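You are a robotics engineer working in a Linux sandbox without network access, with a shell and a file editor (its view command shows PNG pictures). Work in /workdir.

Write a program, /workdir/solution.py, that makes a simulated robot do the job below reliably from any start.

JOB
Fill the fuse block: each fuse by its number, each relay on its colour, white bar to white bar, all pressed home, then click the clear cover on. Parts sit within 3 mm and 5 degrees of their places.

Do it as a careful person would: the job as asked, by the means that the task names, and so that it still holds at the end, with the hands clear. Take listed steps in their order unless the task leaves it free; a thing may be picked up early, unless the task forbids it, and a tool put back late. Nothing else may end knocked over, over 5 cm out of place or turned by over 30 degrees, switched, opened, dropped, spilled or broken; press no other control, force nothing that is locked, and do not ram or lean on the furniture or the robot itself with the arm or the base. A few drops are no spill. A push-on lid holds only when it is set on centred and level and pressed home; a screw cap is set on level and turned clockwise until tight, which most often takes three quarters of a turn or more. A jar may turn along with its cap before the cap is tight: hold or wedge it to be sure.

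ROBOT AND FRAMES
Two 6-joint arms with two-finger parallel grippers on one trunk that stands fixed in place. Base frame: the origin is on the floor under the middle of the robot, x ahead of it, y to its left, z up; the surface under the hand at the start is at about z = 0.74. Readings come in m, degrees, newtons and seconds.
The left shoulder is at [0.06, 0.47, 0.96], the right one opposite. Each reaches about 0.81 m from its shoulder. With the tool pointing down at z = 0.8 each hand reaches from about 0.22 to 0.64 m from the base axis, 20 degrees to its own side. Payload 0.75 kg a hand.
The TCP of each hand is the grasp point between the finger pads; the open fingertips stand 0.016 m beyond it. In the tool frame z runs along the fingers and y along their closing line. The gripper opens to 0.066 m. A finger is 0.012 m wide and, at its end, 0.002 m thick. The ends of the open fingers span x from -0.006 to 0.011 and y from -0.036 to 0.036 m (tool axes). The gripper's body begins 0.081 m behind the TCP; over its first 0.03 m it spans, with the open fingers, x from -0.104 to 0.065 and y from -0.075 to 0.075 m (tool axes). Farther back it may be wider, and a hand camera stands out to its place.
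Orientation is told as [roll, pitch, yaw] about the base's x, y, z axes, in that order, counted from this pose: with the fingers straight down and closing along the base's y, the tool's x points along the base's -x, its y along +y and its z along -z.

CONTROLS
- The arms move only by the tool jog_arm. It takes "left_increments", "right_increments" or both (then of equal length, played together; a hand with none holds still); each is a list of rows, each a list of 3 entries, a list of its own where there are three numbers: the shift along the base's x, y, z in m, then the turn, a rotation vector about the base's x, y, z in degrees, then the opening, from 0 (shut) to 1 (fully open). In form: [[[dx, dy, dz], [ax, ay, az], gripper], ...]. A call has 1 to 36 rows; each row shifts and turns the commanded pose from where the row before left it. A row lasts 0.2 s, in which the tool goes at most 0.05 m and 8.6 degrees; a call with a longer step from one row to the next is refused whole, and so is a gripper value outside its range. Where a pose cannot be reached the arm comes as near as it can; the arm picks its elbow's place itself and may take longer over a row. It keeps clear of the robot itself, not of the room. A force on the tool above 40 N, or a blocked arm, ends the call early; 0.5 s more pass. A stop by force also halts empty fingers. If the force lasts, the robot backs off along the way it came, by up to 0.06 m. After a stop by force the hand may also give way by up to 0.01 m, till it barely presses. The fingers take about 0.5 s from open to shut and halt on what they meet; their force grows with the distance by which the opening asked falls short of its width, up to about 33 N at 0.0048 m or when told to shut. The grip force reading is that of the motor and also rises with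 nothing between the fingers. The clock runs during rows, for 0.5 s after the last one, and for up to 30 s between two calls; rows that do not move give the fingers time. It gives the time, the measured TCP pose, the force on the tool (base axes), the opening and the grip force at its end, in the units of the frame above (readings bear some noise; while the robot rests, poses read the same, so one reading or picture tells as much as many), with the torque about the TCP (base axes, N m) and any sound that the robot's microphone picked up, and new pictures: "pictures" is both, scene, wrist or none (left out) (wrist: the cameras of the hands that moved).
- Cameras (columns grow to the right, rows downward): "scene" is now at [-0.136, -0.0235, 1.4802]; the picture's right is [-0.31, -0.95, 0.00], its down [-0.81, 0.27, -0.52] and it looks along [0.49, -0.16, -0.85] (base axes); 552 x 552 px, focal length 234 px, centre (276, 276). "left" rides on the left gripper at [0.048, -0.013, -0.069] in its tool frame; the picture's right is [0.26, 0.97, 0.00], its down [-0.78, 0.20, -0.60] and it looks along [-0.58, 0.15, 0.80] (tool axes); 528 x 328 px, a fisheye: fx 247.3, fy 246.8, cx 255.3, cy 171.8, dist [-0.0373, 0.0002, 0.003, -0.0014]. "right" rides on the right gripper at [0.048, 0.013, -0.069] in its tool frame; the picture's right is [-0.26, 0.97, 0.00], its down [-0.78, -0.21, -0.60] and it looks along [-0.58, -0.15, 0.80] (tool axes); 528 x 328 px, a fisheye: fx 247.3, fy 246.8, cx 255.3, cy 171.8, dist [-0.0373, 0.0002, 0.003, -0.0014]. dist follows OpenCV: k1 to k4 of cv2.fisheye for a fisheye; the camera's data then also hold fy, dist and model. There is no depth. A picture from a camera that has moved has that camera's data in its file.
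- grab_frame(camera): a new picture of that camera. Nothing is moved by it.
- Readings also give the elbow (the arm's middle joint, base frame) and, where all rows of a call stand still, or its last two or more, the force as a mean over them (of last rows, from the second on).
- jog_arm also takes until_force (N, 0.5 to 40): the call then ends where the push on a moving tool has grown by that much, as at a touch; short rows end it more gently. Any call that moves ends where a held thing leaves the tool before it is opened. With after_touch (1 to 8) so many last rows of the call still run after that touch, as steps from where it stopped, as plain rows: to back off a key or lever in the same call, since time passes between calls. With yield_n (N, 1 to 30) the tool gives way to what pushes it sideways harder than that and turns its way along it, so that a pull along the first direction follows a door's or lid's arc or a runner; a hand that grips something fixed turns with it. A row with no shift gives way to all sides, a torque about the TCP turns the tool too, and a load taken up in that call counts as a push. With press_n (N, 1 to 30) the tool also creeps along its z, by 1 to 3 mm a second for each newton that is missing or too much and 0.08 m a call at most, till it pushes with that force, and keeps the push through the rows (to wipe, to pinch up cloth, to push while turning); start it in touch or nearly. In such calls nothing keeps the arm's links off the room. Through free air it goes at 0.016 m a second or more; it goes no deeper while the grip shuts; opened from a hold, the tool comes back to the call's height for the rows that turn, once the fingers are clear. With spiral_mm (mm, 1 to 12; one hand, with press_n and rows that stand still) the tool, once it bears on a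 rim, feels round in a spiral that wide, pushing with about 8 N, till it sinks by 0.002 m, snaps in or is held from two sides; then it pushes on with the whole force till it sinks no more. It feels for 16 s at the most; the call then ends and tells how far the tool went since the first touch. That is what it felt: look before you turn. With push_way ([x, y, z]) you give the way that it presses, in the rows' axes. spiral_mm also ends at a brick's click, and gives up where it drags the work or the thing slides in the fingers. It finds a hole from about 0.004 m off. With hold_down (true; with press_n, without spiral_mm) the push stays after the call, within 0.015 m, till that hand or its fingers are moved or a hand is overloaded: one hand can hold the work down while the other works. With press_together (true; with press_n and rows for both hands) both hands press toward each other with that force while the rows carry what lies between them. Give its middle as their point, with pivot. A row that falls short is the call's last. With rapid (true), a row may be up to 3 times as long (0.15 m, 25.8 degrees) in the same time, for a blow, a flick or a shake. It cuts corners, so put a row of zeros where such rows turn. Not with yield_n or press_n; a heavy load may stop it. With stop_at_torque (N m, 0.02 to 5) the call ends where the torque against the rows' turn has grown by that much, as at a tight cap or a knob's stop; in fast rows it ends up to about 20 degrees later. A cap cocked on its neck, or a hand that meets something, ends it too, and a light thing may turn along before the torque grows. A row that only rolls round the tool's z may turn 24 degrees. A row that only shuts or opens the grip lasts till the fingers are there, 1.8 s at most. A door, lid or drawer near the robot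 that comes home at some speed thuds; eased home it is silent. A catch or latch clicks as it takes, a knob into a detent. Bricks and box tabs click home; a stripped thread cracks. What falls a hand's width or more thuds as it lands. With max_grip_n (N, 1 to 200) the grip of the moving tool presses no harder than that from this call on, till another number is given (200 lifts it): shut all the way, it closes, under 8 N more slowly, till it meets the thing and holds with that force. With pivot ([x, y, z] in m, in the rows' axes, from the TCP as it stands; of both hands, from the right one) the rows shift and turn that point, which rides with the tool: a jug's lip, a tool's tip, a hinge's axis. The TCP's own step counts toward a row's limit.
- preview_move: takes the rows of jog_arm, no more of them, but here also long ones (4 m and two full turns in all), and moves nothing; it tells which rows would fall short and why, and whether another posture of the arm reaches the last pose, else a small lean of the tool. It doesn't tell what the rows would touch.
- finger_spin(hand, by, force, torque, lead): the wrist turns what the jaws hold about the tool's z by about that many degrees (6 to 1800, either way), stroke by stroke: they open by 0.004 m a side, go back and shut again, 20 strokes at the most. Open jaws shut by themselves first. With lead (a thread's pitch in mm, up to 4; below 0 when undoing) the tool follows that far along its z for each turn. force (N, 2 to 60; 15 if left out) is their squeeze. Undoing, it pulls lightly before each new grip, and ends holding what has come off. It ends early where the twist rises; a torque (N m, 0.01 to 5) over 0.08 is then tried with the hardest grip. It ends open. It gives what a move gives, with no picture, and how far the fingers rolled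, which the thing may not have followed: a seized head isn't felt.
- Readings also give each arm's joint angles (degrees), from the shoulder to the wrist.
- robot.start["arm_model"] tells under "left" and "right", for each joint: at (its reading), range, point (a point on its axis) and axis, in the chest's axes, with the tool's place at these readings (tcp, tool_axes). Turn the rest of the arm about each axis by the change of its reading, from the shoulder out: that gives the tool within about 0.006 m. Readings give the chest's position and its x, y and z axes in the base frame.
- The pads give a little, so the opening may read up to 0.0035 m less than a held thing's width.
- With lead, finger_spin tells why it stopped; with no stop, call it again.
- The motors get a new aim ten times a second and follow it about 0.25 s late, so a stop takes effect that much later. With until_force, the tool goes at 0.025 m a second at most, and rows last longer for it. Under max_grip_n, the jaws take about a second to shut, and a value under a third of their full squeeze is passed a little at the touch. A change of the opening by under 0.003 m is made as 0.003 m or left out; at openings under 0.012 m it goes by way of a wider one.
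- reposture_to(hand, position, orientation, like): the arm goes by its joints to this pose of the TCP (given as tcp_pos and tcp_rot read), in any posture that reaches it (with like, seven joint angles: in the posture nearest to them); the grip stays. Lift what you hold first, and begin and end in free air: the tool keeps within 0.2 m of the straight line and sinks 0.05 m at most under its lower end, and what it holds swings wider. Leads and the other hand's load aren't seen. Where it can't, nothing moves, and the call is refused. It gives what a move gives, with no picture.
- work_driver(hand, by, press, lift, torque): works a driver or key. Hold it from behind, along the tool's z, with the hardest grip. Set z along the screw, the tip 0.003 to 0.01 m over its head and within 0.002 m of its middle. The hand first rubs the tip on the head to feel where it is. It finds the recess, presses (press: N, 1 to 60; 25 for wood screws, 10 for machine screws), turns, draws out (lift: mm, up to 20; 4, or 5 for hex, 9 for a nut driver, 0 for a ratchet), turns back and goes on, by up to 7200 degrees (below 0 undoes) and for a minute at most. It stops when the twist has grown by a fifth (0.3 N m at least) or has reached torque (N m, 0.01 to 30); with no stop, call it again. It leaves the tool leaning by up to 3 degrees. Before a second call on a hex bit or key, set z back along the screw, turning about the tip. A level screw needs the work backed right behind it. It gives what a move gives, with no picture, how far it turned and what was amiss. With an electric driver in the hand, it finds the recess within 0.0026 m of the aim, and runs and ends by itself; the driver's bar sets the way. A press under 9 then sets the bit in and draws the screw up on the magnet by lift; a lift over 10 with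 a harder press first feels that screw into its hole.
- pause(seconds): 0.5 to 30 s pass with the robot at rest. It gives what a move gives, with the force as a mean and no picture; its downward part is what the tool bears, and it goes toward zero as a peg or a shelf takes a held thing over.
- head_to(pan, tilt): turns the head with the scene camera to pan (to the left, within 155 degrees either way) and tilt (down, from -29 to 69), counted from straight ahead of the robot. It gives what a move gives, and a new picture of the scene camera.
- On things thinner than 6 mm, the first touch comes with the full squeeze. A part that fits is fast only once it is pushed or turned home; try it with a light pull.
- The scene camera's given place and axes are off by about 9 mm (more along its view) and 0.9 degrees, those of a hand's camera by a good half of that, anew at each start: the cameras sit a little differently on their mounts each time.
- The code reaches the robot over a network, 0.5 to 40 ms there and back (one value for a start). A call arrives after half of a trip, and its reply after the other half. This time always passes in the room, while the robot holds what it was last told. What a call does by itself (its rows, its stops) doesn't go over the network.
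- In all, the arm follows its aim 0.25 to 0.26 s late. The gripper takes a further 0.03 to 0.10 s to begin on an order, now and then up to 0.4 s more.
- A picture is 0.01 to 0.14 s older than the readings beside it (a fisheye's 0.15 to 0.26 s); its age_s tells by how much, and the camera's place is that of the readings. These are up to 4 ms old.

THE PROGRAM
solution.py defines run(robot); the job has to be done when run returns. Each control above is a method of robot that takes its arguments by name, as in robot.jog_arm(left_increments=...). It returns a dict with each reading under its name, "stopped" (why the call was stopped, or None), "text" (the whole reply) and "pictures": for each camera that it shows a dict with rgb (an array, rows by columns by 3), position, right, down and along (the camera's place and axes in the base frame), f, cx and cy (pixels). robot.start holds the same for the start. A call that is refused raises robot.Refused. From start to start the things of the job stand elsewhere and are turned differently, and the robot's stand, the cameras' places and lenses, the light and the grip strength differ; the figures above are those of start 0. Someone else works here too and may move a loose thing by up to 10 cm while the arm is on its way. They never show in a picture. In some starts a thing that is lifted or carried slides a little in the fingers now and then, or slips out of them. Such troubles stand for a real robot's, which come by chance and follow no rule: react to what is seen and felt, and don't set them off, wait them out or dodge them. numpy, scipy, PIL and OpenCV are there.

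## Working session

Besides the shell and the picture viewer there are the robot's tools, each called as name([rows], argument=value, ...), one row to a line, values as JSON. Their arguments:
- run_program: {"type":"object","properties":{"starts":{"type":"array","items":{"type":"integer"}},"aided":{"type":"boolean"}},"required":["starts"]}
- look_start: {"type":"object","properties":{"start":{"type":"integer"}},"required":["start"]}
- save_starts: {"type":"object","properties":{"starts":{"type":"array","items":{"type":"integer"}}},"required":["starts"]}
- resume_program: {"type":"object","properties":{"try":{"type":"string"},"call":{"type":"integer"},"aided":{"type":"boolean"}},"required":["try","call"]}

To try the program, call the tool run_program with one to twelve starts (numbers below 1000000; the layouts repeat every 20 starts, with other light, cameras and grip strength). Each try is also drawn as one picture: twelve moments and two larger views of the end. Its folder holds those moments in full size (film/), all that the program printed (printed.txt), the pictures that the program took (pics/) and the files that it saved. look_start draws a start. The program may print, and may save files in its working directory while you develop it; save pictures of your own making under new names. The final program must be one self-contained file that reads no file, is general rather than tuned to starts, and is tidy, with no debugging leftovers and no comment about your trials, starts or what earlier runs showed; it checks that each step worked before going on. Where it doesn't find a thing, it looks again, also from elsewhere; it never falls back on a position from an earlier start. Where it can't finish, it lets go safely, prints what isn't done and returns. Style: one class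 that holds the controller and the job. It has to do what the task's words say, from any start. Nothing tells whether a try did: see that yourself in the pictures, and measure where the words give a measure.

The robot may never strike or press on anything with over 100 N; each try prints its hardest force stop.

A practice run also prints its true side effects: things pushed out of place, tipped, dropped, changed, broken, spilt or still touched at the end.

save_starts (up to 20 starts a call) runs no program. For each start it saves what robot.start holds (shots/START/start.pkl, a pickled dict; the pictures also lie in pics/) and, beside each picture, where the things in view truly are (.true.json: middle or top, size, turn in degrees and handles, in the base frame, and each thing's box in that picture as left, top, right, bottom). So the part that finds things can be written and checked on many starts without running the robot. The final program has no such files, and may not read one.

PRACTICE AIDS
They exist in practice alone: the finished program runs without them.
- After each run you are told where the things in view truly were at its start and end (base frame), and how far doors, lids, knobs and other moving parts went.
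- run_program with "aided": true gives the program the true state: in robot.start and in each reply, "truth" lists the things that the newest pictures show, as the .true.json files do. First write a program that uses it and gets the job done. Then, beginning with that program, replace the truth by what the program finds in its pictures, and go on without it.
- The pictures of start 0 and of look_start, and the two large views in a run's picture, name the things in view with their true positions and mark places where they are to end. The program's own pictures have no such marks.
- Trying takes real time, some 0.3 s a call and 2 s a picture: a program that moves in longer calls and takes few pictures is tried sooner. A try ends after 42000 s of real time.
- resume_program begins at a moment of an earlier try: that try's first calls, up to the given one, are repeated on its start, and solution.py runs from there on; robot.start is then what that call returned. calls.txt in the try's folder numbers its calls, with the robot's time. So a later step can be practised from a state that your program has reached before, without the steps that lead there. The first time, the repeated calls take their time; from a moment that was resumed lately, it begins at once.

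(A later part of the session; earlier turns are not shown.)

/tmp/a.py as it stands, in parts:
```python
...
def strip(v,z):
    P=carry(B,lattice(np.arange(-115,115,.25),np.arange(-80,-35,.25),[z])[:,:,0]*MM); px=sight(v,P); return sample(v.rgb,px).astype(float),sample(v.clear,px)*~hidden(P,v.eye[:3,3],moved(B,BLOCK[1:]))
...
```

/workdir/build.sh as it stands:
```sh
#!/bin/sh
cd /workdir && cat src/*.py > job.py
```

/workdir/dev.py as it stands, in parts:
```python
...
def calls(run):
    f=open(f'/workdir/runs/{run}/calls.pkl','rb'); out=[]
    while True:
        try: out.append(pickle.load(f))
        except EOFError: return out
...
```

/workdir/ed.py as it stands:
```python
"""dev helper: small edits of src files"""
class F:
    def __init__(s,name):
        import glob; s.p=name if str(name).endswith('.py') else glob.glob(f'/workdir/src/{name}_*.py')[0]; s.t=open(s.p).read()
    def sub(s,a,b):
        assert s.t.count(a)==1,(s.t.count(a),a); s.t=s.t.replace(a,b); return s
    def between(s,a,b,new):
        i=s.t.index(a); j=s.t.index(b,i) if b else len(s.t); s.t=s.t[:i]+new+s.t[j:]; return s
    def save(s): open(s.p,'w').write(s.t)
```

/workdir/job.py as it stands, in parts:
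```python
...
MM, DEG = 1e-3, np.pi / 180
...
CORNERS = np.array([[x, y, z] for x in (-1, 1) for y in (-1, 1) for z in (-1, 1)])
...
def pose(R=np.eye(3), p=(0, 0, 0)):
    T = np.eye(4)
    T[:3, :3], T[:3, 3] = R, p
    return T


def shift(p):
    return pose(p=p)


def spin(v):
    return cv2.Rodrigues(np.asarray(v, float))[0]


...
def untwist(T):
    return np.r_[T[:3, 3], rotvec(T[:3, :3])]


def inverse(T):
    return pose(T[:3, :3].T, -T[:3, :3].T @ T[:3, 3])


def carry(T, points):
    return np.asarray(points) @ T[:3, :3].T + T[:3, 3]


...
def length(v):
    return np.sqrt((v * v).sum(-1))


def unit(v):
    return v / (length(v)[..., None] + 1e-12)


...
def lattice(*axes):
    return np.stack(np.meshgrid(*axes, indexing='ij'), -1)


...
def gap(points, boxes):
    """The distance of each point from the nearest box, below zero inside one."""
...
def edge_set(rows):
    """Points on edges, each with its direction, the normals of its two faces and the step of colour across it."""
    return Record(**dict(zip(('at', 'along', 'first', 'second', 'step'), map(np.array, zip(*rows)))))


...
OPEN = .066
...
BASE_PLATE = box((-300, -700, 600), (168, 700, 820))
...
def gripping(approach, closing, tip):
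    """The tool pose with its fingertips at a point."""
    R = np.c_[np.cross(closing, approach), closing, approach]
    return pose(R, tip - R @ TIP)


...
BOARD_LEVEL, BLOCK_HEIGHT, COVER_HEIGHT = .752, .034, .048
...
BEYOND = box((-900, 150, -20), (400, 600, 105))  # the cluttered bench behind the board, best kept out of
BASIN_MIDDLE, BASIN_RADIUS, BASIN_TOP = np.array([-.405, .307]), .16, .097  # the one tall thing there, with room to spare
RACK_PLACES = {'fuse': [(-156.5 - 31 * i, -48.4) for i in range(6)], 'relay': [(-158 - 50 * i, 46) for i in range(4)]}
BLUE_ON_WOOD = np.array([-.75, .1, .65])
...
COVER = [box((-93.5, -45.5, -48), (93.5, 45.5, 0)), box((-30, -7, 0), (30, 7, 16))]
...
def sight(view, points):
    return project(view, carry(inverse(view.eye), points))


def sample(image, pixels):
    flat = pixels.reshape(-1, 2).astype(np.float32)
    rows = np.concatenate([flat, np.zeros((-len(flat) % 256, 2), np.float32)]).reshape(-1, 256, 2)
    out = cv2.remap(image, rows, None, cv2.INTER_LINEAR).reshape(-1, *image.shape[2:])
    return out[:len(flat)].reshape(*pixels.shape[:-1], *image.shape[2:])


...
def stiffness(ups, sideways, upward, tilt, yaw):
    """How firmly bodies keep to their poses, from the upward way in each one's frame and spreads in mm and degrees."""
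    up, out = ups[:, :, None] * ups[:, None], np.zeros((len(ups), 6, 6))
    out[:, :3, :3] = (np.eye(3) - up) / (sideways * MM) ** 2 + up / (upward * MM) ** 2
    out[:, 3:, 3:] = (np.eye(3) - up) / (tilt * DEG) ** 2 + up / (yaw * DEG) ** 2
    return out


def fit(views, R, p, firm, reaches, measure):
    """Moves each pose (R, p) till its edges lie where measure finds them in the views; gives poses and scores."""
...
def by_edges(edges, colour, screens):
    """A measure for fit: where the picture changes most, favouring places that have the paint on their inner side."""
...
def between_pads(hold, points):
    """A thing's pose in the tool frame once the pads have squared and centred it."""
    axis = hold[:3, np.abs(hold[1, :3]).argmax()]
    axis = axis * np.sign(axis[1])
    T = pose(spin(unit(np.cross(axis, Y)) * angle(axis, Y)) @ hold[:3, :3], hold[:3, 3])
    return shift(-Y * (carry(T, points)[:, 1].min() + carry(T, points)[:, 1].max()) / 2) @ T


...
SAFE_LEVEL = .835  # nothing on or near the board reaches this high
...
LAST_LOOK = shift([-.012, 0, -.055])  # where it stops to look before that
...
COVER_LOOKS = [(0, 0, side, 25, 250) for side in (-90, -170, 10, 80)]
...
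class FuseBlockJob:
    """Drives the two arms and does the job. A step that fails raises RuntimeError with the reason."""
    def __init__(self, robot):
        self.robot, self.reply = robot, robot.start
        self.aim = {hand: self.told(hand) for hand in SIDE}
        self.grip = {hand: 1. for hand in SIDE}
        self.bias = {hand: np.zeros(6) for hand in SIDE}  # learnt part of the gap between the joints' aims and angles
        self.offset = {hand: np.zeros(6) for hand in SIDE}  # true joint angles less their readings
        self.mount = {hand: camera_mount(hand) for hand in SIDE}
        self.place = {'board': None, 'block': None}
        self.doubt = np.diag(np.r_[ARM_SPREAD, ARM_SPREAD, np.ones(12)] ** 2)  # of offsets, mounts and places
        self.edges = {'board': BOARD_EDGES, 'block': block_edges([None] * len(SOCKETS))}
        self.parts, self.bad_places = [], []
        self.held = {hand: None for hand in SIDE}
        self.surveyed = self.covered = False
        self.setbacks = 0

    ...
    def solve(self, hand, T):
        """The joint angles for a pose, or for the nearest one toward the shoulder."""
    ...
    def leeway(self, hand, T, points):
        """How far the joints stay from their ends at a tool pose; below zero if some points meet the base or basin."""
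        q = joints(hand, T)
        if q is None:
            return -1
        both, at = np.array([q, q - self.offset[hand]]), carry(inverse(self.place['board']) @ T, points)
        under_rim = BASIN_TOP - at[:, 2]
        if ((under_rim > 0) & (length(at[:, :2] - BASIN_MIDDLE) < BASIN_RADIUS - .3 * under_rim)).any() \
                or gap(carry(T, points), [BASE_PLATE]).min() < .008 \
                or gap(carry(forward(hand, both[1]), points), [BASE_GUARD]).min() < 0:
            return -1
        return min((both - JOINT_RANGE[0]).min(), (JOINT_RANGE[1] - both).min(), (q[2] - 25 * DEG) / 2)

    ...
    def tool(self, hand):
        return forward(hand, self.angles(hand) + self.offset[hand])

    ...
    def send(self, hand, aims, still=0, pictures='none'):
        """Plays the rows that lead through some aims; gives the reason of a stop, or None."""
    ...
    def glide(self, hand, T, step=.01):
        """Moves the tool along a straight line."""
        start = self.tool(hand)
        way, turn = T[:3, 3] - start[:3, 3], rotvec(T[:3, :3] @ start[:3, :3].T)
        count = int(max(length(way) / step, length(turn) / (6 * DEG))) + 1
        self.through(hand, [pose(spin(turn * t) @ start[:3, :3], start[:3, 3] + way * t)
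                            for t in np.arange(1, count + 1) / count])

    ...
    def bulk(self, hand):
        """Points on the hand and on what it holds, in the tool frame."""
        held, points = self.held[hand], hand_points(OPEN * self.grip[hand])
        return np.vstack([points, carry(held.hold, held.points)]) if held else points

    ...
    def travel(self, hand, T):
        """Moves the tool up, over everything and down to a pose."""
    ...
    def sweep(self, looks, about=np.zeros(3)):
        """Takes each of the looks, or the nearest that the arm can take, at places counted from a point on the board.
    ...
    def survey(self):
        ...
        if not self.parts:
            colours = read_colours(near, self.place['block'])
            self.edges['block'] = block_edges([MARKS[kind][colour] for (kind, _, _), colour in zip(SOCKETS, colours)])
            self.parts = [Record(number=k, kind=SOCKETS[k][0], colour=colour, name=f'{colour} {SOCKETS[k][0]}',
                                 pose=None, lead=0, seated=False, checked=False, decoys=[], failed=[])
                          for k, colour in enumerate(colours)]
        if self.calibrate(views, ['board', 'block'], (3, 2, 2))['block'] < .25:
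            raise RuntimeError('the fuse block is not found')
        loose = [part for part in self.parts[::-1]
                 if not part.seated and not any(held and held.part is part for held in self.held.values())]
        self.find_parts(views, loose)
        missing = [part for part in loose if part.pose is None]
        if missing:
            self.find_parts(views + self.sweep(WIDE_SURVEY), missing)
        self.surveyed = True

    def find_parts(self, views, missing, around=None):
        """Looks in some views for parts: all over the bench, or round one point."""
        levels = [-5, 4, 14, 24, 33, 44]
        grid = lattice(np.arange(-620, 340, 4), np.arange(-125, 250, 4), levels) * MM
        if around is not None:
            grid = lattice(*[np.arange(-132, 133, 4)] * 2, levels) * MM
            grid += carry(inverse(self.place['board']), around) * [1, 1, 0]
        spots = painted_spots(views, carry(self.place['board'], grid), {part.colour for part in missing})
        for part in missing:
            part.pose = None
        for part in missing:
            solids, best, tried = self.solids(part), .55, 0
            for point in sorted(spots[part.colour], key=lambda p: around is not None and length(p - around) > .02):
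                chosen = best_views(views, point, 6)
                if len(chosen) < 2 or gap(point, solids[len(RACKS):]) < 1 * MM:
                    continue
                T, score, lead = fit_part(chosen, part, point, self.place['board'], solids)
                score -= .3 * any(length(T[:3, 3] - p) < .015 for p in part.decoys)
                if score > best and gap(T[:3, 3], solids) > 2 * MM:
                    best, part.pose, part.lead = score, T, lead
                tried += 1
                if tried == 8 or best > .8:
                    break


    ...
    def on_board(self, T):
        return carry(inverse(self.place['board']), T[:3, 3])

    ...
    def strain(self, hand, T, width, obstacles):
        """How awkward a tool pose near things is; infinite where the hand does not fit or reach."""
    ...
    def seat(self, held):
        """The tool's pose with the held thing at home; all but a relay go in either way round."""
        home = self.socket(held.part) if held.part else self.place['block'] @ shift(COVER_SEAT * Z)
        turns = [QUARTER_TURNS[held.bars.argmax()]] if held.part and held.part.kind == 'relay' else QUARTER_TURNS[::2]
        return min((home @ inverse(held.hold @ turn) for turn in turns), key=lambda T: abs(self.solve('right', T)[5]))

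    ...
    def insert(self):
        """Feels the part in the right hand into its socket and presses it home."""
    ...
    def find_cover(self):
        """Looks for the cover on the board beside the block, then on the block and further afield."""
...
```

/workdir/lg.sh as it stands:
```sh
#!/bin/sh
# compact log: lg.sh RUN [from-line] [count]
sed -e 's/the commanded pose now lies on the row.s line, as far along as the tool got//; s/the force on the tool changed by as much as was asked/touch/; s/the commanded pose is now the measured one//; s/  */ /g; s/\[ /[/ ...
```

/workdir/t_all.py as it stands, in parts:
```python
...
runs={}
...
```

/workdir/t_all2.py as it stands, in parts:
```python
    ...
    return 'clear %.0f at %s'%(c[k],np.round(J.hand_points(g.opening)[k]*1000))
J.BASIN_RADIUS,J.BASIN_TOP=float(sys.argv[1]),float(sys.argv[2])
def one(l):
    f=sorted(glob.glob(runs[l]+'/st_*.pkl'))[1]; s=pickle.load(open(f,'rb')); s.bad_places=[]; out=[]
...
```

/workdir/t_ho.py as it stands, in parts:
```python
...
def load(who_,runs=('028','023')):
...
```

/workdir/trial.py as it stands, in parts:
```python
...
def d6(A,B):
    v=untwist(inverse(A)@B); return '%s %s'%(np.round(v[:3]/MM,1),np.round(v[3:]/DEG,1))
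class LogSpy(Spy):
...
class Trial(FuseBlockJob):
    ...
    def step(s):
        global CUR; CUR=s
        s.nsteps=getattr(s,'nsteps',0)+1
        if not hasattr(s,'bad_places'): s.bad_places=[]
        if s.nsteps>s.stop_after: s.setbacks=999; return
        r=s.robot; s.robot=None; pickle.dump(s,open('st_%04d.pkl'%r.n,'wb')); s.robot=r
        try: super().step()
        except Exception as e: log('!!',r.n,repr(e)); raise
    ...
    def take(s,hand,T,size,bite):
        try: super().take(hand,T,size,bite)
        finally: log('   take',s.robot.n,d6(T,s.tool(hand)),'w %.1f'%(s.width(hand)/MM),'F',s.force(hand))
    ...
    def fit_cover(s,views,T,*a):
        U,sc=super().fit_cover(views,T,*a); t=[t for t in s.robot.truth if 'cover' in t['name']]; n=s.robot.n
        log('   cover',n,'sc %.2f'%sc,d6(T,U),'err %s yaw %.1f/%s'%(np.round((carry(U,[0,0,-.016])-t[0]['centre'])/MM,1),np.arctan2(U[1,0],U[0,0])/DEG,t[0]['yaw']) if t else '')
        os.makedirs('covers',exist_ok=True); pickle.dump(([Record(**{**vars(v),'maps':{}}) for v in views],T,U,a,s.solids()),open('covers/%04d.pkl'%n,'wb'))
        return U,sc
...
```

View /workdir/v/m.png

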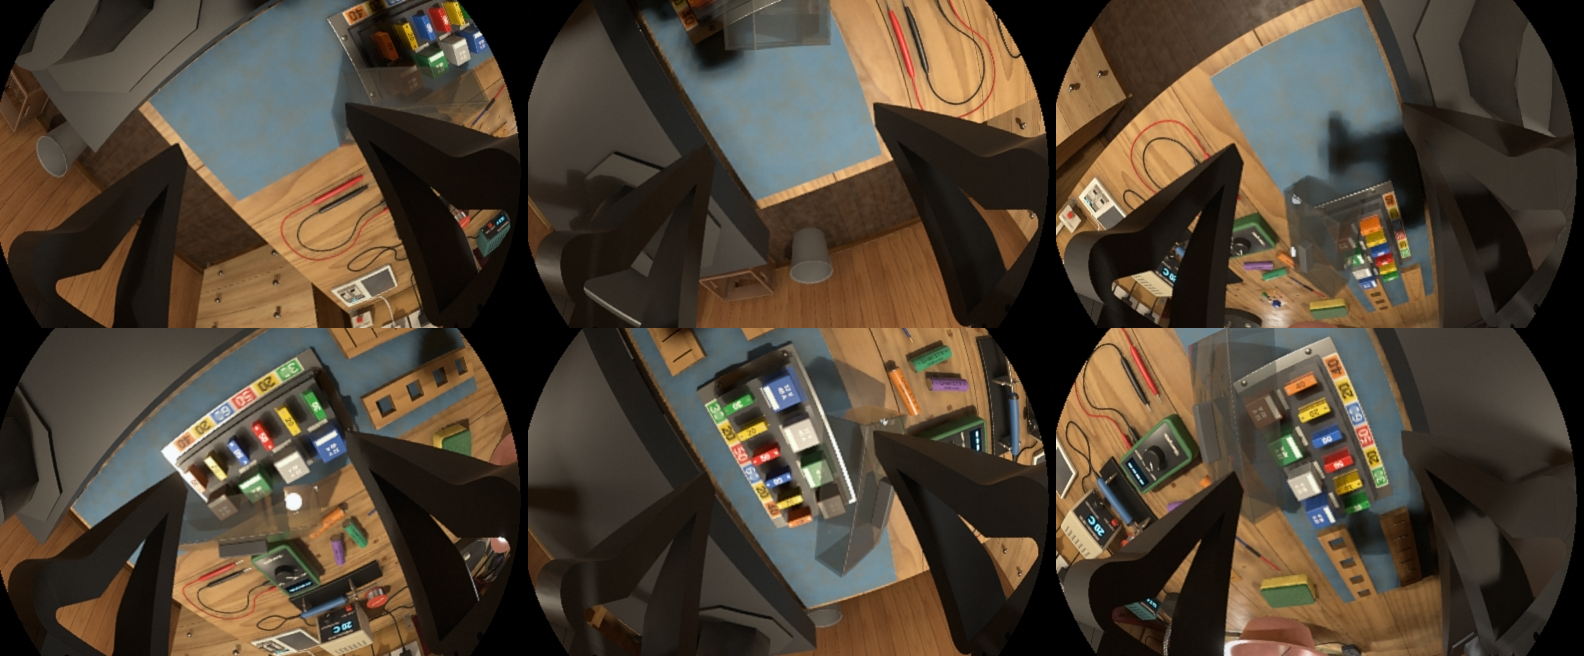

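```bash
cd /workdir; cat dev.py | head -40; python3 - <<'E'
import glob,re,numpy as np
from dev import calls
for d in sorted(glob.glob('runs/02[389]_start*')):
    L=open(d+'/log.txt').read().split('\n')
    i=[k for k,l in enumerate(L) if l.startswith('close_cover')]
    if not i: continue
    t=[k for k in range(i[0],len(L)) if L[k].strip().startswith('take')]
    if not t: continue
    n=int(L[t[0]].split()[1]); C=calls(d[5:])
    nxt=re.sub(r' +',' ',L[t[0]+1])[:95]
    print(d[5:],'gf',[C[k][2]['right_gripper_force'] for k in (n-1,n)],'w',[C[k][2]['right_grip_width'] for k in (n-1,n)],'rows',len(C[n][1].get('right_increments',[])),nxt)
E
n=$(grep -n "slipped" runs/029_start143/log.txt | head -1 | cut -d: -f1); ./lg.sh 029_start143 $((n-11)) 12 150
```

```text
import pickle,numpy as np
np.set_printoptions(suppress=True,linewidth=170,precision=1)
PLAIN=('time','left_','right_','left joints','right joints','chest','head pan','stops so far')
class Spy:
    """Wraps the robot: logs every call and prints unusual lines of the reply."""
    def __init__(s,robot,quiet=False): s._r=robot; s.start=robot.start; s.Refused=robot.Refused; s.n=0; s.f=open('calls.pkl','wb'); s.quiet=quiet; pickle.dump(('start',{},robot.start),s.f)
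    def __getattr__(s,name):
        def call(**kw):
            r=getattr(s._r,name)(**kw); s.n+=1; pickle.dump((name,kw,r),s.f); s.f.flush()
            odd=[l for l in r.get('text','').split('\n') if l.strip() and not l.startswith(PLAIN) and 'picture' not in l[:40]]
            if odd and not s.quiet and name!='grab_frame': print('  [%d]'%s.n,' | '.join(odd)[:330])
            return r
        return call
def calls(run):
    f=open(f'/workdir/runs/{run}/calls.pkl','rb'); out=[]
    while True:
        try: out.append(pickle.load(f))
        except EOFError: return out
def true(reply,key):
    return [(t['centre'],t['yaw'],t['tilt']) for t in reply.get('truth',[]) if key in t['name']]
def calls_here():
    import os; return calls(os.path.basename(os.getcwd()))
NAME={'thirty':'green fuse','twenty':'yellow fuse','fifty':'red fuse','sixty':'blue fuse','forty':'orange fuse','blue':'blue relay','grey':'grey relay','green':'green relay','brown':'brown relay'}
def true_parts(TR): return [(NAME[t['name'].split()[0]],t) for t in TR if 'amp fuse' in t['name'] or 'cube relay' in t['name']]
def report(s,TR):
    import job as J
    b=[t for t in TR if t['name']=='fuse block'][0]; B=s.place['block']; d=J.carry(B,[0,-.007,-.017])-b['centre']
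    print('block err',d*1000,'yaw %.1f/%s'%(np.degrees(np.arctan2(B[1,0],B[0,0])),b['yaw']),*[s.offset[h]/J.DEG for h in J.SIDE])
    for p in s.parts:
        if p.pose is None: print(p.name,'MISSING'); continue
        c=J.carry(p.pose,[0,0,-J.SHAPE[p.kind].pin_length/2]); t=min((t for n,t in true_parts(TR) if n==p.name),key=lambda t:J.length(c-t['centre'])); e=(c-t['centre']-d)*1000; tilt=np.degrees(np.arccos(p.pose[2,2]))
        if J.length(e)>2.5 or abs(tilt-t['tilt'])>6 or p.score<.7 or p.lead<.05: print(' ',p.name,'sc %.2f lead %.2f'%(p.score,p.lead),e,'%.0f/%d'%(tilt,t['tilt']))
class Replay:
    """Plays logged replies back in order."""
    class Refused(Exception): pass
    def __init__(s,run,at=0): s.log=calls(run); s.start=s.log[at][2]; s.n=at; s.truth=[]
    def __getattr__(s,name):
        def call(**kw):
            s.n+=1; assert s.log[s.n][0]==name,(s.n,name,s.log[s.n][0]); r=s.log[s.n][2]; s.truth=r.get('truth') or s.truth; return r
        return call
023_start103 gf [0.0, 32.2] w [0.0338, 0.0133] rows 1  cover 905 sc 0.66 [-1.1 0.2 -0.5] [ 0.1 -0.2 0.3] err [ 3.7 -2.5 -2. ] yaw -88.6/-88.0
023_start104 gf [0.0, 33.1] w [0.0338, 0.0133] rows 1  cover 865 sc 0.38 [ 1.9 -0.3 1.9] [-0.3 0.4 0.5] err [7.5 5.9 0.1] yaw 92.6/92.0
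023_start105 gf [0.0, 33.0] w [0.0338, 0.0132] rows 1  cover 651 sc 0.46 [ 0.4 -0.5 1.2] [-0.4 1.4 0.5] err [6.1 0.1 0.3] yaw 91.2/91.0
023_start108 gf [0.0, 33.2] w [0.0337, 0.0133] rows 1  cover 608 sc 0.33 [0.9 0. 1.4] [-0.5 1.4 0.5] err [3.1 1.1 0.8] yaw 88.9/89.0
023_start111 gf [0.1, 33.5] w [0.0338, 0.0133] rows 1  cover 1146 sc 0.50 [-0.6 -0.1 -0.3] [-0.1 0.2 -0.2] err [-4. 0.8 -2.2] yaw -89.1/-89.0
023_start114 gf [0.0, 33.1] w [0.0338, 0.0133] rows 1  [913] stopped in row 10 (right hand): the held thing left the tool; the commanded pose is now 
023_start115 gf [0.0, 33.5] w [0.0338, 0.0133] rows 1  cover 795 sc 0.61 [-0.3 -0. -0.4] [-0. 0. 0.2] err [-5.7 1.3 -0.8] yaw 91.9/-88.0
023_start117 gf [0.0, 33.0] w [0.0337, 0.0132] rows 1  cover 918 sc 0.57 [ 1. 0. -0.3] [ 0.1 -0.3 -0. ] err [ 4. 4. -1.4] yaw 86.7/87.0
023_start119 gf [0.0, 32.9] w [0.0338, 0.0133] rows 1  cover 792 sc 0.51 [ 1.7 -0.3 -1. ] [-0.1 0.7 0.1] err [ 1.8 1.3 -1.1] yaw 90.8/-89.0
028_start120 gf [0.1, 32.9] w [0.0339, 0.0132] rows 1  cover 691 sc 0.42 [ 0.1 0.5 -1.5] [-0.2 2.6 -0.1] err [ 1. -5.4 4.1] yaw 89.6/-89.0
028_start121 gf [0.0, 32.8] w [0.034, 0.0132] rows 1  cover 538 sc 0.55 [-0.5 0. -0.2] [ 0.1 -0.1 0.3] err [11.8 1.5 -1.1] yaw -88.0/-88.0
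028_start122 gf [0.0, 33.5] w [0.0339, 0.0132] rows 1  cover 599 sc 0.48 [-0.3 0.2 0.2] [ 0.2 -1. 0.5] err [-4.3 3.4 -0.3] yaw -87.9/-89.0
028_start123 gf [0.1, 33.4] w [0.0337, 0.0133] rows 1  cover 596 sc 0.65 [-1.5 0.1 -0.6] [ 0.2 -0.3 0.1] err [ 3.5 -2.2 -1.2] yaw -88.4/-88.0
028_start126 gf [0.1, 33.2] w [0.0339, 0.0133] rows 1  cover 786 sc 0.61 [ 1.4 -0.2 -0.1] [-0.2 0.2 0.2] err [-0.3 1.3 -1.2] yaw 89.9/-90.0
028_start127 gf [0.0, 32.7] w [0.0339, 0.0135] rows 1  cover 840 sc 0.24 [-0.8 0.3 -0.9] [0.2 0.8 0.2] err [-1. -0.9 3.2] yaw -90.1/-91.0
028_start129 gf [0.0, 32.9] w [0.0338, 0.0132] rows 1  cover 606 sc 0.50 [-0.1 -0. 0.1] [ 0.2 -0.3 0.2] err [ 1.5 0.7 -0.6] yaw -90.4/-90.0
028_start130 gf [0.2, 33.0] w [0.0339, 0.0133] rows 1  cover 651 sc 0.48 [0.6 0.3 0.6] [ 0.4 -0.6 0.4] err [ 2.8 -3.1 -1.1] yaw -90.0/-90.0
028_start132 gf [0.0, 33.1] w [0.0339, 0.0133] rows 1  cover 700 sc 0.50 [ 0.8 0.1 -0.2] [ 0.3 0.5 -0. ] err [ 0.8 1.4 -1.5] yaw 97.4/-82.0
028_start133 gf [0.0, 32.5] w [0.0339, 0.0132] rows 1  cover 875 sc 0.60 [-0.9 -0.1 -0.1] [ 0. -0.1 0.2] err [-2.2 -0.1 -1.2] yaw -76.7/-77.0
028_start136 gf [0.0, 32.9] w [0.0339, 0.0134] rows 1  cover 767 sc 0.43 [-0.2 0.3 0.4] [ 0.3 -1.1 0.4] err [-8.9 2. -0.5] yaw -89.2/-89.0
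028_start138 gf [0.0, 32.9] w [0.0337, 0.0133] rows 1  cover 684 sc 0.51 [1.3 0. 0.2] [0.2 0.1 0.1] err [ 2.5 0.8 -1. ] yaw 92.7/92.0
029_start141 gf [0.0, 32.5] w [0.0338, 0.0132] rows 1  cover 553 sc 0.43 [0. 0.1 0.2] [ 0.2 -1.1 0.5] err [10.2 2.9 -1. ] yaw -87.8/-89.0
029_start142 gf [0.1, 32.6] w [0.0338, 0.0133] rows 1  cover 639 sc 0.53 [-0.7 0.2 -0.7] [ 0. -0.1 0.2] err [-4. 1.5 -1.1] yaw -88.1/-89.0
029_start144 gf [0.1, 32.7] w [0.034, 0.0133] rows 1  [691] stopped in row 4 (right hand): the held thing left the tool; the commanded pose is now t
029_start145 gf [0.1, 33.5] w [0.0339, 0.0133] rows 1  cover 627 sc 0.59 [ 0.7 -0.1 -0.7] [0.1 0.2 0. ] err [ 5.2 1.4 -1.2] yaw 90.8/91.0
029_start146 gf [0.0, 33.4] w [0.0339, 0.0132] rows 1  [652] stopped in row 16 (right hand): the held thing left the tool; the commanded pose is now 
029_start147 gf [0.0, 32.7] w [0.0338, 0.0132] rows 1  cover 809 sc 0.57 [-0.5 0. 0.2] [-0. -0.1 -0. ] err [ 0.1 -2.8 -1.3] yaw -90.5/-90.0
029_start151 gf [0.1, 33.4] w [0.0337, 0.0133] rows 1  cover 815 sc 0.53 [-0. -0.1 -0.2] [ 0. -0.1 0.1] err [-5.5 0.8 -1.8] yaw -88.5/-88.0
029_start153 gf [0.0, 33.5] w [0.0338, 0.0133] rows 1  cover 865 sc 0.51 [-0.6 0. -0.1] [ 0.3 -0.2 0.2] err [-2. 0.6 -2. ] yaw -77.0/-77.0
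029_start154 gf [0.0, 33.5] w [0.0336, 0.0132] rows 1  cover 748 sc 0.49 [ 0.2 -0. 0. ] [-0. 0.2 -0.1] err [ 2.1 0.3 -1.4] yaw -89.2/-89.0
029_start155 gf [0.1, 33.2] w [0.0338, 0.0133] rows 1  cover 732 sc 0.61 [-0.1 0.1 -0.4] [-0.1 0.2 0.1] err [-5.6 2.3 -1.3] yaw 91.3/-89.0
029_start159 gf [0.1, 33.3] w [0.0338, 0.0133] rows 1  cover 647 sc 0.50 [ 1.4 -0.3 -0.1] [-0.3 0.7 0.4] err [ 2.5 0.9 -0.7] yaw 90.7/-89.0
 found blue fuse [480. 211. 744.] lead 0.33 err [6.7 -2.8 0.1] tilt 90/88
 plan blue fuse [480. 211. 744.] lead 0.33 err [6.7 -2.8 0.1] tilt 90/88 l LAY c11.5 lean10 sz34+15 roll0 bite10
pick 186 t=304 blue fuse
 refit 188 pick sc 0.74 [-0. 0.6 0.6] [0.8 0. -0.] err [5.8 -2.6 0.1] tilt 90/88 was [6.7 -2.8 0.1] t 90/88
 feed 196 n4 [-0.2 0.1 -0.2] [0. 0. -0.]
 take 197 [-0.4 -1.1 -0.3] [0.1 0. 0.2] w 32.8 F [-6.3 4.2 2.2]
 feed 200 n3 [-0.2 0.5 0.1] [-0.3 0.1 -0.]
 refit 202 hold sc 0.61 [0.8 0.2 0.9] [-0.1 -0. 0.2] err [5.3 -2.8 -1.] tilt 90/88 was [5.9 -3.5 -0.2] t 90/88
lay 202 t=324 left
 [203] stopped in row 4 (left hand): the held thing left the tool; 
!! 203 RuntimeError('the left arm did not get through: stopped in row 4 (left hand): the held thing left the tool; ')
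!! 205 RuntimeError('the blue fuse has slipped from the left hand')
```

```bash
cd /workdir; cat > t_bas.py <<'E'
import pickle,glob,trial,numpy as np,cv2,sys
from job import *
np.set_printoptions(suppress=True,precision=1,linewidth=160)
def ring(r,z=0): return [(r*d+z*Z,np.cross(Z,d),d,d,0) for a in range(0,360,4) for d in [spin(Z*a*DEG)@X]]
ims=[]
for d in sorted(glob.glob('runs/02[89]_start*')):
    s=pickle.load(open(sorted(glob.glob(d+'/st_*.pkl'))[1],'rb'))
    views,_,_,truth=pickle.load(open(sorted(glob.glob(d+'/finds/*.pkl'))[0],'rb'))
    tb=None
    for f in sorted(glob.glob(d+'/finds/*.pkl')):
        T={t['name']:t for t in pickle.load(open(f,'rb'))[3]}
        if 'scrap basin' in T: tb=T['scrap basin']; break
    from tr import load
    blk=[t for t in load(int(d.split('start')[1])%20) if t['name']=='fuse block'][0]
    if tb is None: continue
    E0=carry(s.place['block'],[0,-.007,-.017])-blk['centre']
    c=np.array(tb['centre'])+E0; c[2]=.843
    if len(ims)<6:
        v=max(views,key=lambda v:sample(v.clear,sight(v,c+np.array([r[0] for r in ring(.145)]))).sum()/length(v.eye[:3,3]-c))
        im=cv2.resize(v.rgb[:,:,::-1],None,fx=2,fy=2)
        for p in sight(v,c+np.array([r[0] for r in ring(.143)])): cv2.circle(im,(int(2*p[0]),int(2*p[1])),1,(0,255,0),-1)
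        ims.append(cv2.resize(im,(704,437)))
cv2.imwrite('v/m.png',np.vstack([np.hstack(ims[i:i+2]) for i in (0,2)]))
E
python3 t_bas.py
```

```text
(no output)
```

View /workdir/v/m.png

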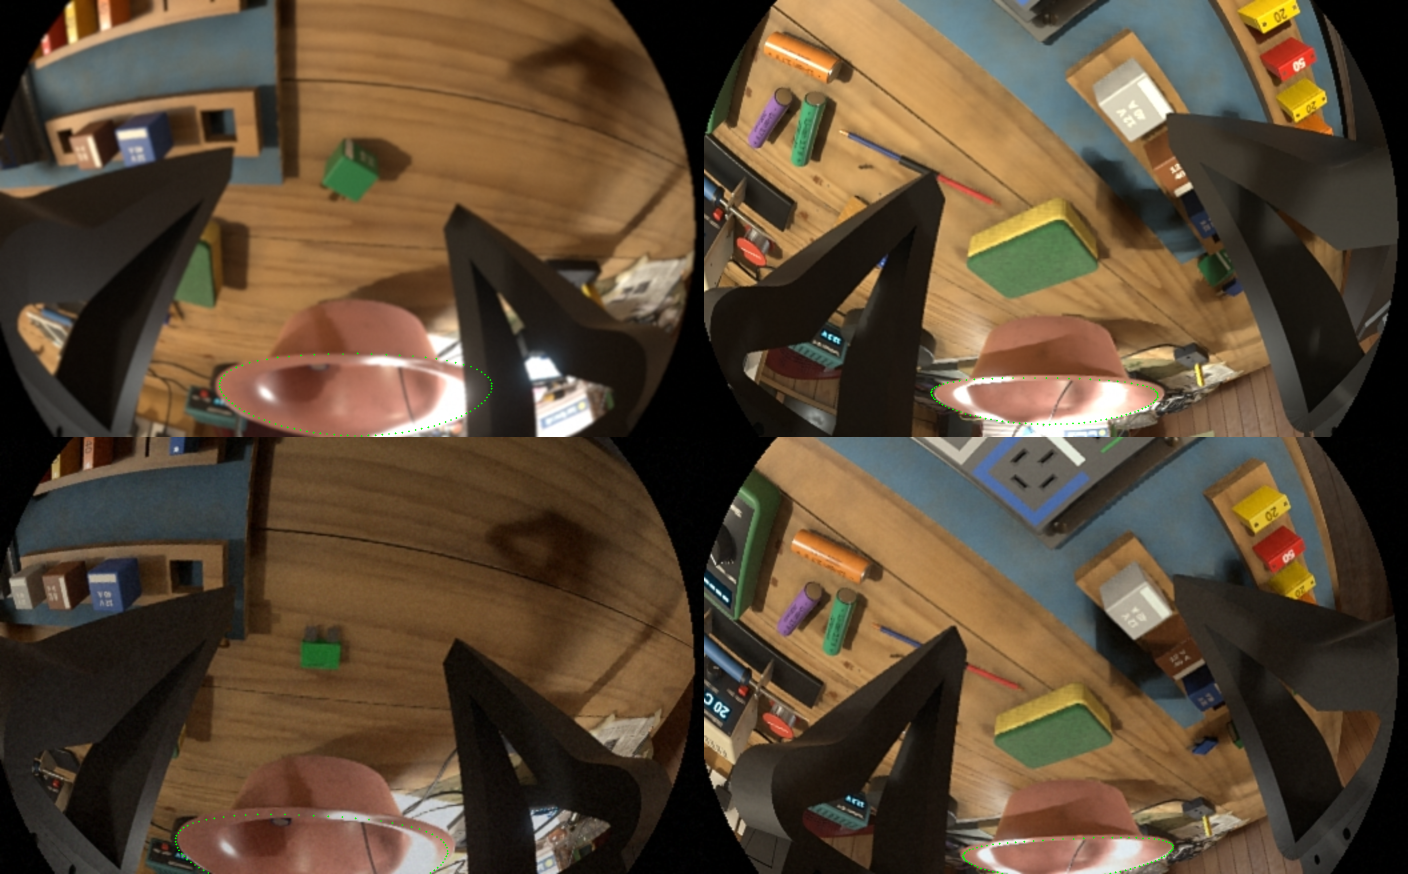

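```bash
cd /workdir; cat > t_bas.py <<'E'
import pickle,glob,trial,numpy as np,cv2,sys
from job import *
from tr import load
np.set_printoptions(suppress=True,precision=1,linewidth=160)
def ring(r,z=0): return [(r*d+z*Z,np.cross(Z,d),unit(d+Z),unit(d+Z),0) for a in range(0,360,4) for d in [spin(Z*a*DEG)@X]]
RIM=edge_set(ring(float(sys.argv[1]),-.001))
for d in sorted(glob.glob('runs/02[89]_start*')):
    s=pickle.load(open(sorted(glob.glob(d+'/st_*.pkl'))[1],'rb'))
    views,_,_,truth=pickle.load(open(sorted(glob.glob(d+'/finds/*.pkl'))[0],'rb'))
    tb=None
    for f in sorted(glob.glob(d+'/finds/*.pkl')):
        T={t['name']:t for t in pickle.load(open(f,'rb'))[3]}
        if 'scrap basin' in T: tb=T['scrap basin']; break
    blk=[t for t in load(int(d.split('start')[1])%20) if t['name']=='fuse block'][0]
    if tb is None: continue
    E0=carry(s.place['block'],[0,-.007,-.017])-blk['centre']
    c=np.array(tb['centre'])+E0; c[2]=.843
    p=carry(s.place['board'],[[-.405+x,.307+y,.091] for x in np.arange(-.03,.031,.01) for y in np.arange(-.016,.017,.008)]); R=np.tile(np.eye(3),(len(p),1,1))
    R,p,sc=fit([v for v in views if v.hand=='left'],R,p,stiffness(R[:,2],10,.3,.05,.05),(5,4,3,2),by_edges(RIM,None,[]))
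    k=sc.argmax(); far=length(p-p[k])>.006
    print(d[5:],(p[k]-c)*1000,'%.2f next %.2f'%(sc[k],sc[far].max()))
E
time python3 t_bas.py .143
```

```text
028_start120 [ 2.9 -6.3 -0.2] 0.50 next 0.29
028_start121 [-7.3  1.7 -0.3] 0.49 next 0.21
028_start122 [-9.2  2.5 -0.4] 0.45 next 0.27
028_start123 [-2.5 -2.1 -0.6] 0.52 next 0.21
028_start126 [-5.1 -0.4 -0.5] 0.46 next 0.24
028_start127 [-4.8 -1.3 -0.1] 0.39 next 0.25
028_start129 [-1.8 -2.7 -0.4] 0.46 next 0.24
028_start130 [-1.1 -3.3  0.1] 0.49 next 0.29
028_start132 [-3.5 -2.5 -0.6] 0.42 next 0.25
028_start133 [-3.9 -2.1 -0.5] 0.54 next 0.25
028_start136 [-5.  -1.  -0.2] 0.50 next 0.26
028_start138 [-5.1 -0.6  0.3] 0.51 next 0.27
029_start141 [-7.   1.4 -0.4] 0.51 next 0.21
029_start142 [-8.1  1.8 -0.6] 0.39 next 0.26
029_start143 [-0.9 -3.  -0.6] 0.46 next 0.27
029_start144 [-11.4   3.8  -0.2] 0.50 next 0.25
029_start145 [-6.6 -0.5 -0.3] 0.56 next 0.26
029_start146 [-4.4 -1.  -0.6] 0.45 next 0.26
029_start147 [-4.2 -1.4  0.1] 0.42 next 0.26
029_start151 [-4.9 -0.4 -0.6] 0.44 next 0.26
029_start153 [-3.2 -2.2 -0.5] 0.53 next 0.26
029_start154 [-4.1 -1.3  0.4] 0.50 next 0.32
029_start155 [-4.1 -2.  -0.2] 0.48 next 0.23
029_start159 [-4.8 -0.4 -0.5] 0.51 next 0.27
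real	0m4.090s
user	0m4.176s
sys	0m0.100s
```

```bash
cd /workdir; python3 - <<'E'
from ed import F
F(2).between('BASIN_MIDDLE, BASIN_RADIUS','RACK_PLACES = {','''BASIN_ABOUT, BASIN_RADIUS = np.array([-.407, .307, .091]), .143  # the rim of the scrap basin, the one tall thing there
BASIN_EDGES = edge_set([(BASIN_RADIUS * out, np.cross(Z, out), unit(out + Z), unit(out + Z), 0)
                        for turn in range(0, 360, 4) for out in [spin(Z * turn * DEG) @ X]])
''').save()
F(5).between("        both, at = np.array([q, q - self.offset[hand]])","                or gap(carry(T, points), [BASE_PLATE])","""        both, at = np.array([q, q - self.offset[hand]]), carry(inverse(self.place['board']) @ T, points) - self.basin
        if ((at[:, 2] < 2 * MM) & (length(at[:, :2]) < BASIN_RADIUS + 2 * MM + .45 * at[:, 2])).any() \\
""").sub("        self.parts, self.bad_places = [], []\n","        self.parts, self.bad_places, self.basin = [], [], BASIN_ABOUT\n").sub("""        loose = [part for part in self.parts[::-1]
""","""        self.find_basin([view for view in views if view.hand == 'left'])
        loose = [part for part in self.parts[::-1]
""").sub("""    def find_parts(self""","""    def find_basin(self, views):
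        p = carry(self.place['board'], BASIN_ABOUT + lattice(range(-30, 31, 10), range(-16, 17, 8), [0]).reshape(-1, 3) * MM)
        R = np.tile(np.eye(3), (len(p), 1, 1))
        _, p, score = fit(views, R, p, stiffness(R[:, 2], 10, .3, .05, .05), (5, 4, 3, 2), by_edges(BASIN_EDGES, None, []))
        self.basin = self.on_board(shift(p[score.argmax()]))

    def find_parts(self""").save()
F('trial.py').sub("        if not hasattr(s,'bad_places'): s.bad_places=[]\n","        if not hasattr(s,'basin'): s.basin=BASIN_ABOUT\n").save()
F('t_all2.py').sub("J.BASIN_RADIUS,J.BASIN_TOP=float(sys.argv[1]),float(sys.argv[2])\n","").sub("    for p in s.parts:\n","    a.find_basin([v for v in pickle.load(open(sorted(glob.glob(runs[l]+'/finds/*.pkl'))[0],'rb'))[0] if v.hand=='left'])\n    for p in s.parts:\n").save()
E
./build.sh; OMP_NUM_THREADS=1 python3 t_all2.py | sed 's/ at \[[^]]*\]//g'; python3 - <<'E'
import pickle,glob,trial,numpy as np,cv2
from job import *
ims=[]
for d in sorted(glob.glob('runs/02[389]_start*'))[::2]:
    fs=sorted(glob.glob(d+'/covers/*.pkl'))
    if len(fs)<4: continue
    T=pickle.load(open(fs[1],'rb'))[2]; views=pickle.load(open(fs[0],'rb'))[0]
    v2,_,U,_,_=pickle.load(open(fs[-1],'rb'))
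    row=[]
    for vs,P in ((views,T),(v2,U)):
        for v in vs[:4]:
            c=sight(v,carry(P,[[0,0,.008]]))[0]; row.append(cv2.resize(cv2.getRectSubPix(v.rgb[:,:,::-1].copy(),(90,70),(float(c[0]),float(c[1]))),(162,126),interpolation=cv2.INTER_CUBIC))
    if len(row)==8: ims.append(np.hstack(row))
cv2.imwrite('v/m.png',np.vstack(ims[:8]))
truth=pickle.load(open(sorted(glob.glob('runs/029_start146/finds/*.pkl'))[-1],'rb'))[3]
from dev import calls
import json
print([t for s in range(1) for t in __import__('tr').load(s) if 'cover' in t['name']])
E
```

```text
0 green relay [-392.   83.    2.] new l direct c0.3 lean0 sz28+15 roll0 clear 26 | old l direct c0.3 lean0 sz28+15 roll0 clear 26
2 green fuse [-401.  109.   -8.] new l LAY c8.1 lean5 sz29+15 roll0 clear 22 | old l direct c5.0 lean0 sz29+15 roll0 clear -3
2 green relay [-312.   86.   14.] new l direct c1.1 lean0 sz28+15 roll0 clear 30 | old l direct c1.1 lean0 sz28+15 roll0 clear 30
3 blue fuse [-414.   99.   -8.] new l LAY c11.4 lean10 sz34+15 roll0 clear 29 | old l direct c5.1 lean0 sz29+15 roll0 clear -5
4 blue relay [-329.  121.    7.] new l LAY c8.3 lean4 sz28+15 roll0 clear 3 | old l direct c6.2 lean31 sz28+15 roll0 clear -34
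5 blue relay [-356.   71.    9.] new l direct c1.2 lean31 sz28+15 roll0 clear 12 | old l direct c1.2 lean31 sz28+15 roll0 clear 12
5 green relay [-399.   90.    2.] new l direct c1.6 lean0 sz28+9 roll0 clear 2 | old l direct c0.8 lean0 sz28+15 roll0 clear -1
7 green relay [-310.  113.    9.] new l LAY c9.7 lean17 sz28+15 roll0 clear 18 | old l direct c9.0 lean32 sz28+13 roll15 clear -43
9 blue relay [-301.   83.   14.] new l direct c1.1 lean0 sz28+15 roll0 clear 33 | old l direct c1.1 lean0 sz28+15 roll0 clear 33
10 blue relay [-311.   90.   14.] new l direct c1.3 lean0 sz28+9 roll0 clear 16 | old l direct c1.3 lean0 sz28+9 roll0 clear 16
11 green relay [-372.   97.    1.] new l LAY c10.3 lean35 sz28+15 roll0 clear 62 | old l LAY c10.3 lean35 sz28+15 roll0 clear 62
12 green relay [-336.   91.   14.] new l direct c0.0 lean0 sz28+15 roll0 clear 38 | old l direct c0.0 lean0 sz28+15 roll0 clear 38
13 green relay [-345.  121.    6.] new l LAY c8.3 lean17 sz28+15 roll0 clear 10 | old l LAY c7.6 lean7 sz28+15 roll0 clear -0
15 green relay [-398.  105.    2.] new l direct c1.7 lean0 sz28+15 roll0 clear 8 | old l direct c1.7 lean0 sz28+15 roll0 clear 8
16 green relay [-323.  112.    8.] new l LAY c7.5 lean8 sz28+15 roll0 clear 25 | old l LAY c7.5 lean8 sz28+15 roll0 clear 25
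18 green relay [-333.   92.   14.] new l direct c1.6 lean0 sz28+15 roll0 clear 25 | old l direct c1.6 lean0 sz28+15 roll0 clear 25
19 green relay [-378.  100.    2.] new l direct c3.6 lean15 sz28+13 roll-15 clear 15 | old l direct c0.9 lean0 sz28+15 roll0 clear -6
[{'name': 'clear fuse cover', 'centre': [0.342, -0.503, 0.784], 'size': [0.187, 0.091, 0.064], 'yaw': -99.0, 'tilt': 0, 'foot_top_z': [0.752, 0.816], 'handles': [[0.342, -0.503, 0.808]], 'box': [-3, 46, 17, 88]}]
```

View /workdir/v/m.png

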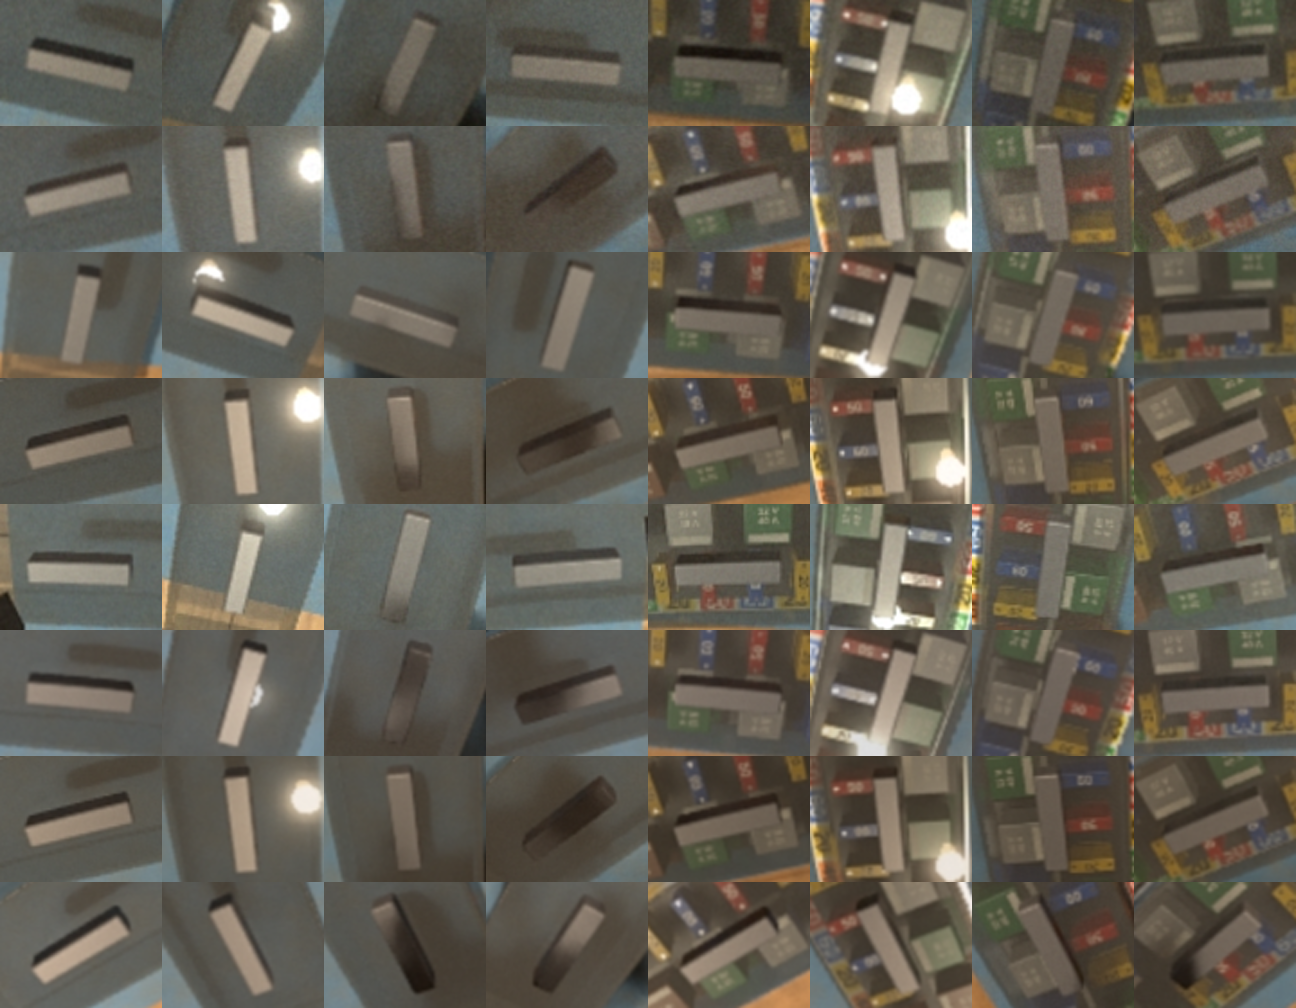

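```bash
cd /workdir; python3 - <<'E'
from ed import F
F(5).sub("""        self.surveyed = self.covered = False
""","""        self.surveyed = self.covered = self.cover_astray = False
        self.cover_stand = None
""").sub("""    def lift_to_safety(self, hand, T):
        \"\"\"The pose above T at which the hand and what it holds clear everything.\"\"\"
        return shift(Z * max(0, SAFE_LEVEL - carry(T, self.bulk(hand))[:, 2].min())) @ T
""","""    def safe_level(self):
        return SAFE_LEVEL + .05 * self.cover_astray

    def lift_to_safety(self, hand, T):
        \"\"\"The pose above T at which the hand and what it holds clear everything.\"\"\"
        return shift(Z * max(0, self.safe_level() - carry(T, self.bulk(hand))[:, 2].min())) @ T
""").sub("points[:, 2].min() > .795 and","points[:, 2].min() > self.safe_level() - .04 and").sub("# nothing on or near the board reaches this high","# nothing on the board reaches this high, unless the cover lies astray on the parts").save()
E
./build.sh; cat > exp_drop.py <<'E'
"""dev: lets the cover go at places along its way, and saves views of it"""
from trial import *
import trial
def true_cover(s):
    t=[t for t in s.robot.truth if 'cover' in t['name']][0]; b=s.blk
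    z=unit(np.array(t['handles'][0])-t['centre']); a=t['yaw']*DEG; h=np.array([np.cos(a),np.sin(a),0]); x=unit(h-Z*(h@z)/max(z[2],.2))
    return pose(np.c_[x,np.cross(z,x),z],np.array(t['centre'])+.016*z+b),t
def go(robot,state,fracs):
    spy=LogSpy(robot); s=pickle.load(open('/workdir/runs/'+state,'rb')); s.robot=spy; spy.n=int(state[-8:-4]); s.reply=robot.start; trial.CUR=s
    s.cover_astray=False; s.basin=BASIN_ABOUT; hand='right'; s.blk=np.zeros(3); os.makedirs('drops',exist_ok=True)
    try:
        cover=s.find_cover(); s.blk=(cover-true_cover(s)[0])[:3,3]; stand=cover
        for k,(f,dyaw,dy) in enumerate(fracs):
            size=.014; opts=[(s.strain(hand,cover@g,.034,[])+abs(s.solve(hand,cover@g)[5]),g) for side in(-1,1) for g in [gripping(-Z,side*Y,3*MM*Z)]]
            c,g=min(opts,key=lambda o:o[0]); 
            if c==np.inf: print('unreachable'); break
            s.grip[hand]=.034/OPEN; s.travel(hand,cover@g@LAST_LOOK); s.take(hand,cover@g,size,.013); s.cover_astray=False
            pts=carry(COVER[0].pose,CORNERS*COVER[0].half); held=s.held[hand]=Record(part=None,size=size,boxes=COVER,points=pts,hold=between_pads(inverse(s.tool(hand))@cover,pts))
            end=s.lift_to_safety(hand,s.seat(held)); start=end.copy(); start[:2,3]=stand[:2,3]
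            s.travel(hand,start)
            at=pose(spin(Z*dyaw*DEG)@end[:3,:3],start[:3,3]+(end-start)[:3,3]*f+[dy,0,0]); s.glide(hand,at,step=.02)
            way=unit((end-start)[:3,3]); s.grip[hand]=.03/OPEN; s.send(hand,[shift(way*.015)@s.aim[hand]],still=2); s.held[hand]=None; s.cover_astray=True
            views=[]
            for x,y in ((.22,0),(.11,0),(0,0)): views+=s.sweep({hand:COVER_LOOKS},np.array([x,y,COVER_HEIGHT]))
            T,t=true_cover(s); cover,sc=FuseBlockJob.fit_cover(s,views,T,Z,(2,2,3,2),(6,5,4,3,2,2))
            print(k,f,dyaw,'tilt',t['tilt'],'rel',np.round(untwist(inverse(s.place['block'])@cover)/np.repeat([MM,DEG],3)),'sc %.2f'%sc,d6(T,cover))
            r=s.robot; s.robot=None; pickle.dump((s,[Record(**{**vars(v),'maps':{}}) for v in views],cover,t),open('drops/%d.pkl'%k,'wb')); s.robot=r
    except Exception: print(traceback.format_exc()[-500:])
E
grep -n "^close_cover" runs/029_start141/log.txt runs/029_start159/log.txt runs/029_start155/log.txt; cat > solution.py <<'E'
import sys; sys.path.insert(0,'/workdir'); import exp_drop,glob
def run(robot): exp_drop.go(robot,sorted(glob.glob('/workdir/runs/029_start141/st_*'))[-1][14:],[(.15,0,0),(.3,0,0),(.42,0,0),(.55,0,0),(.67,0,0),(.8,0,0),(.9,0,0),(.5,25,0),(.7,-30,.01),(.6,60,0)])
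E
ls runs/029_start141/st_* | tail -1
```

```text
runs/029_start141/log.txt:291:close_cover 534 t=798
runs/029_start159/log.txt:310:close_cover 628 t=972
runs/029_start155/log.txt:344:close_cover 713 t=1079
runs/029_start141/st_0534.pkl
```

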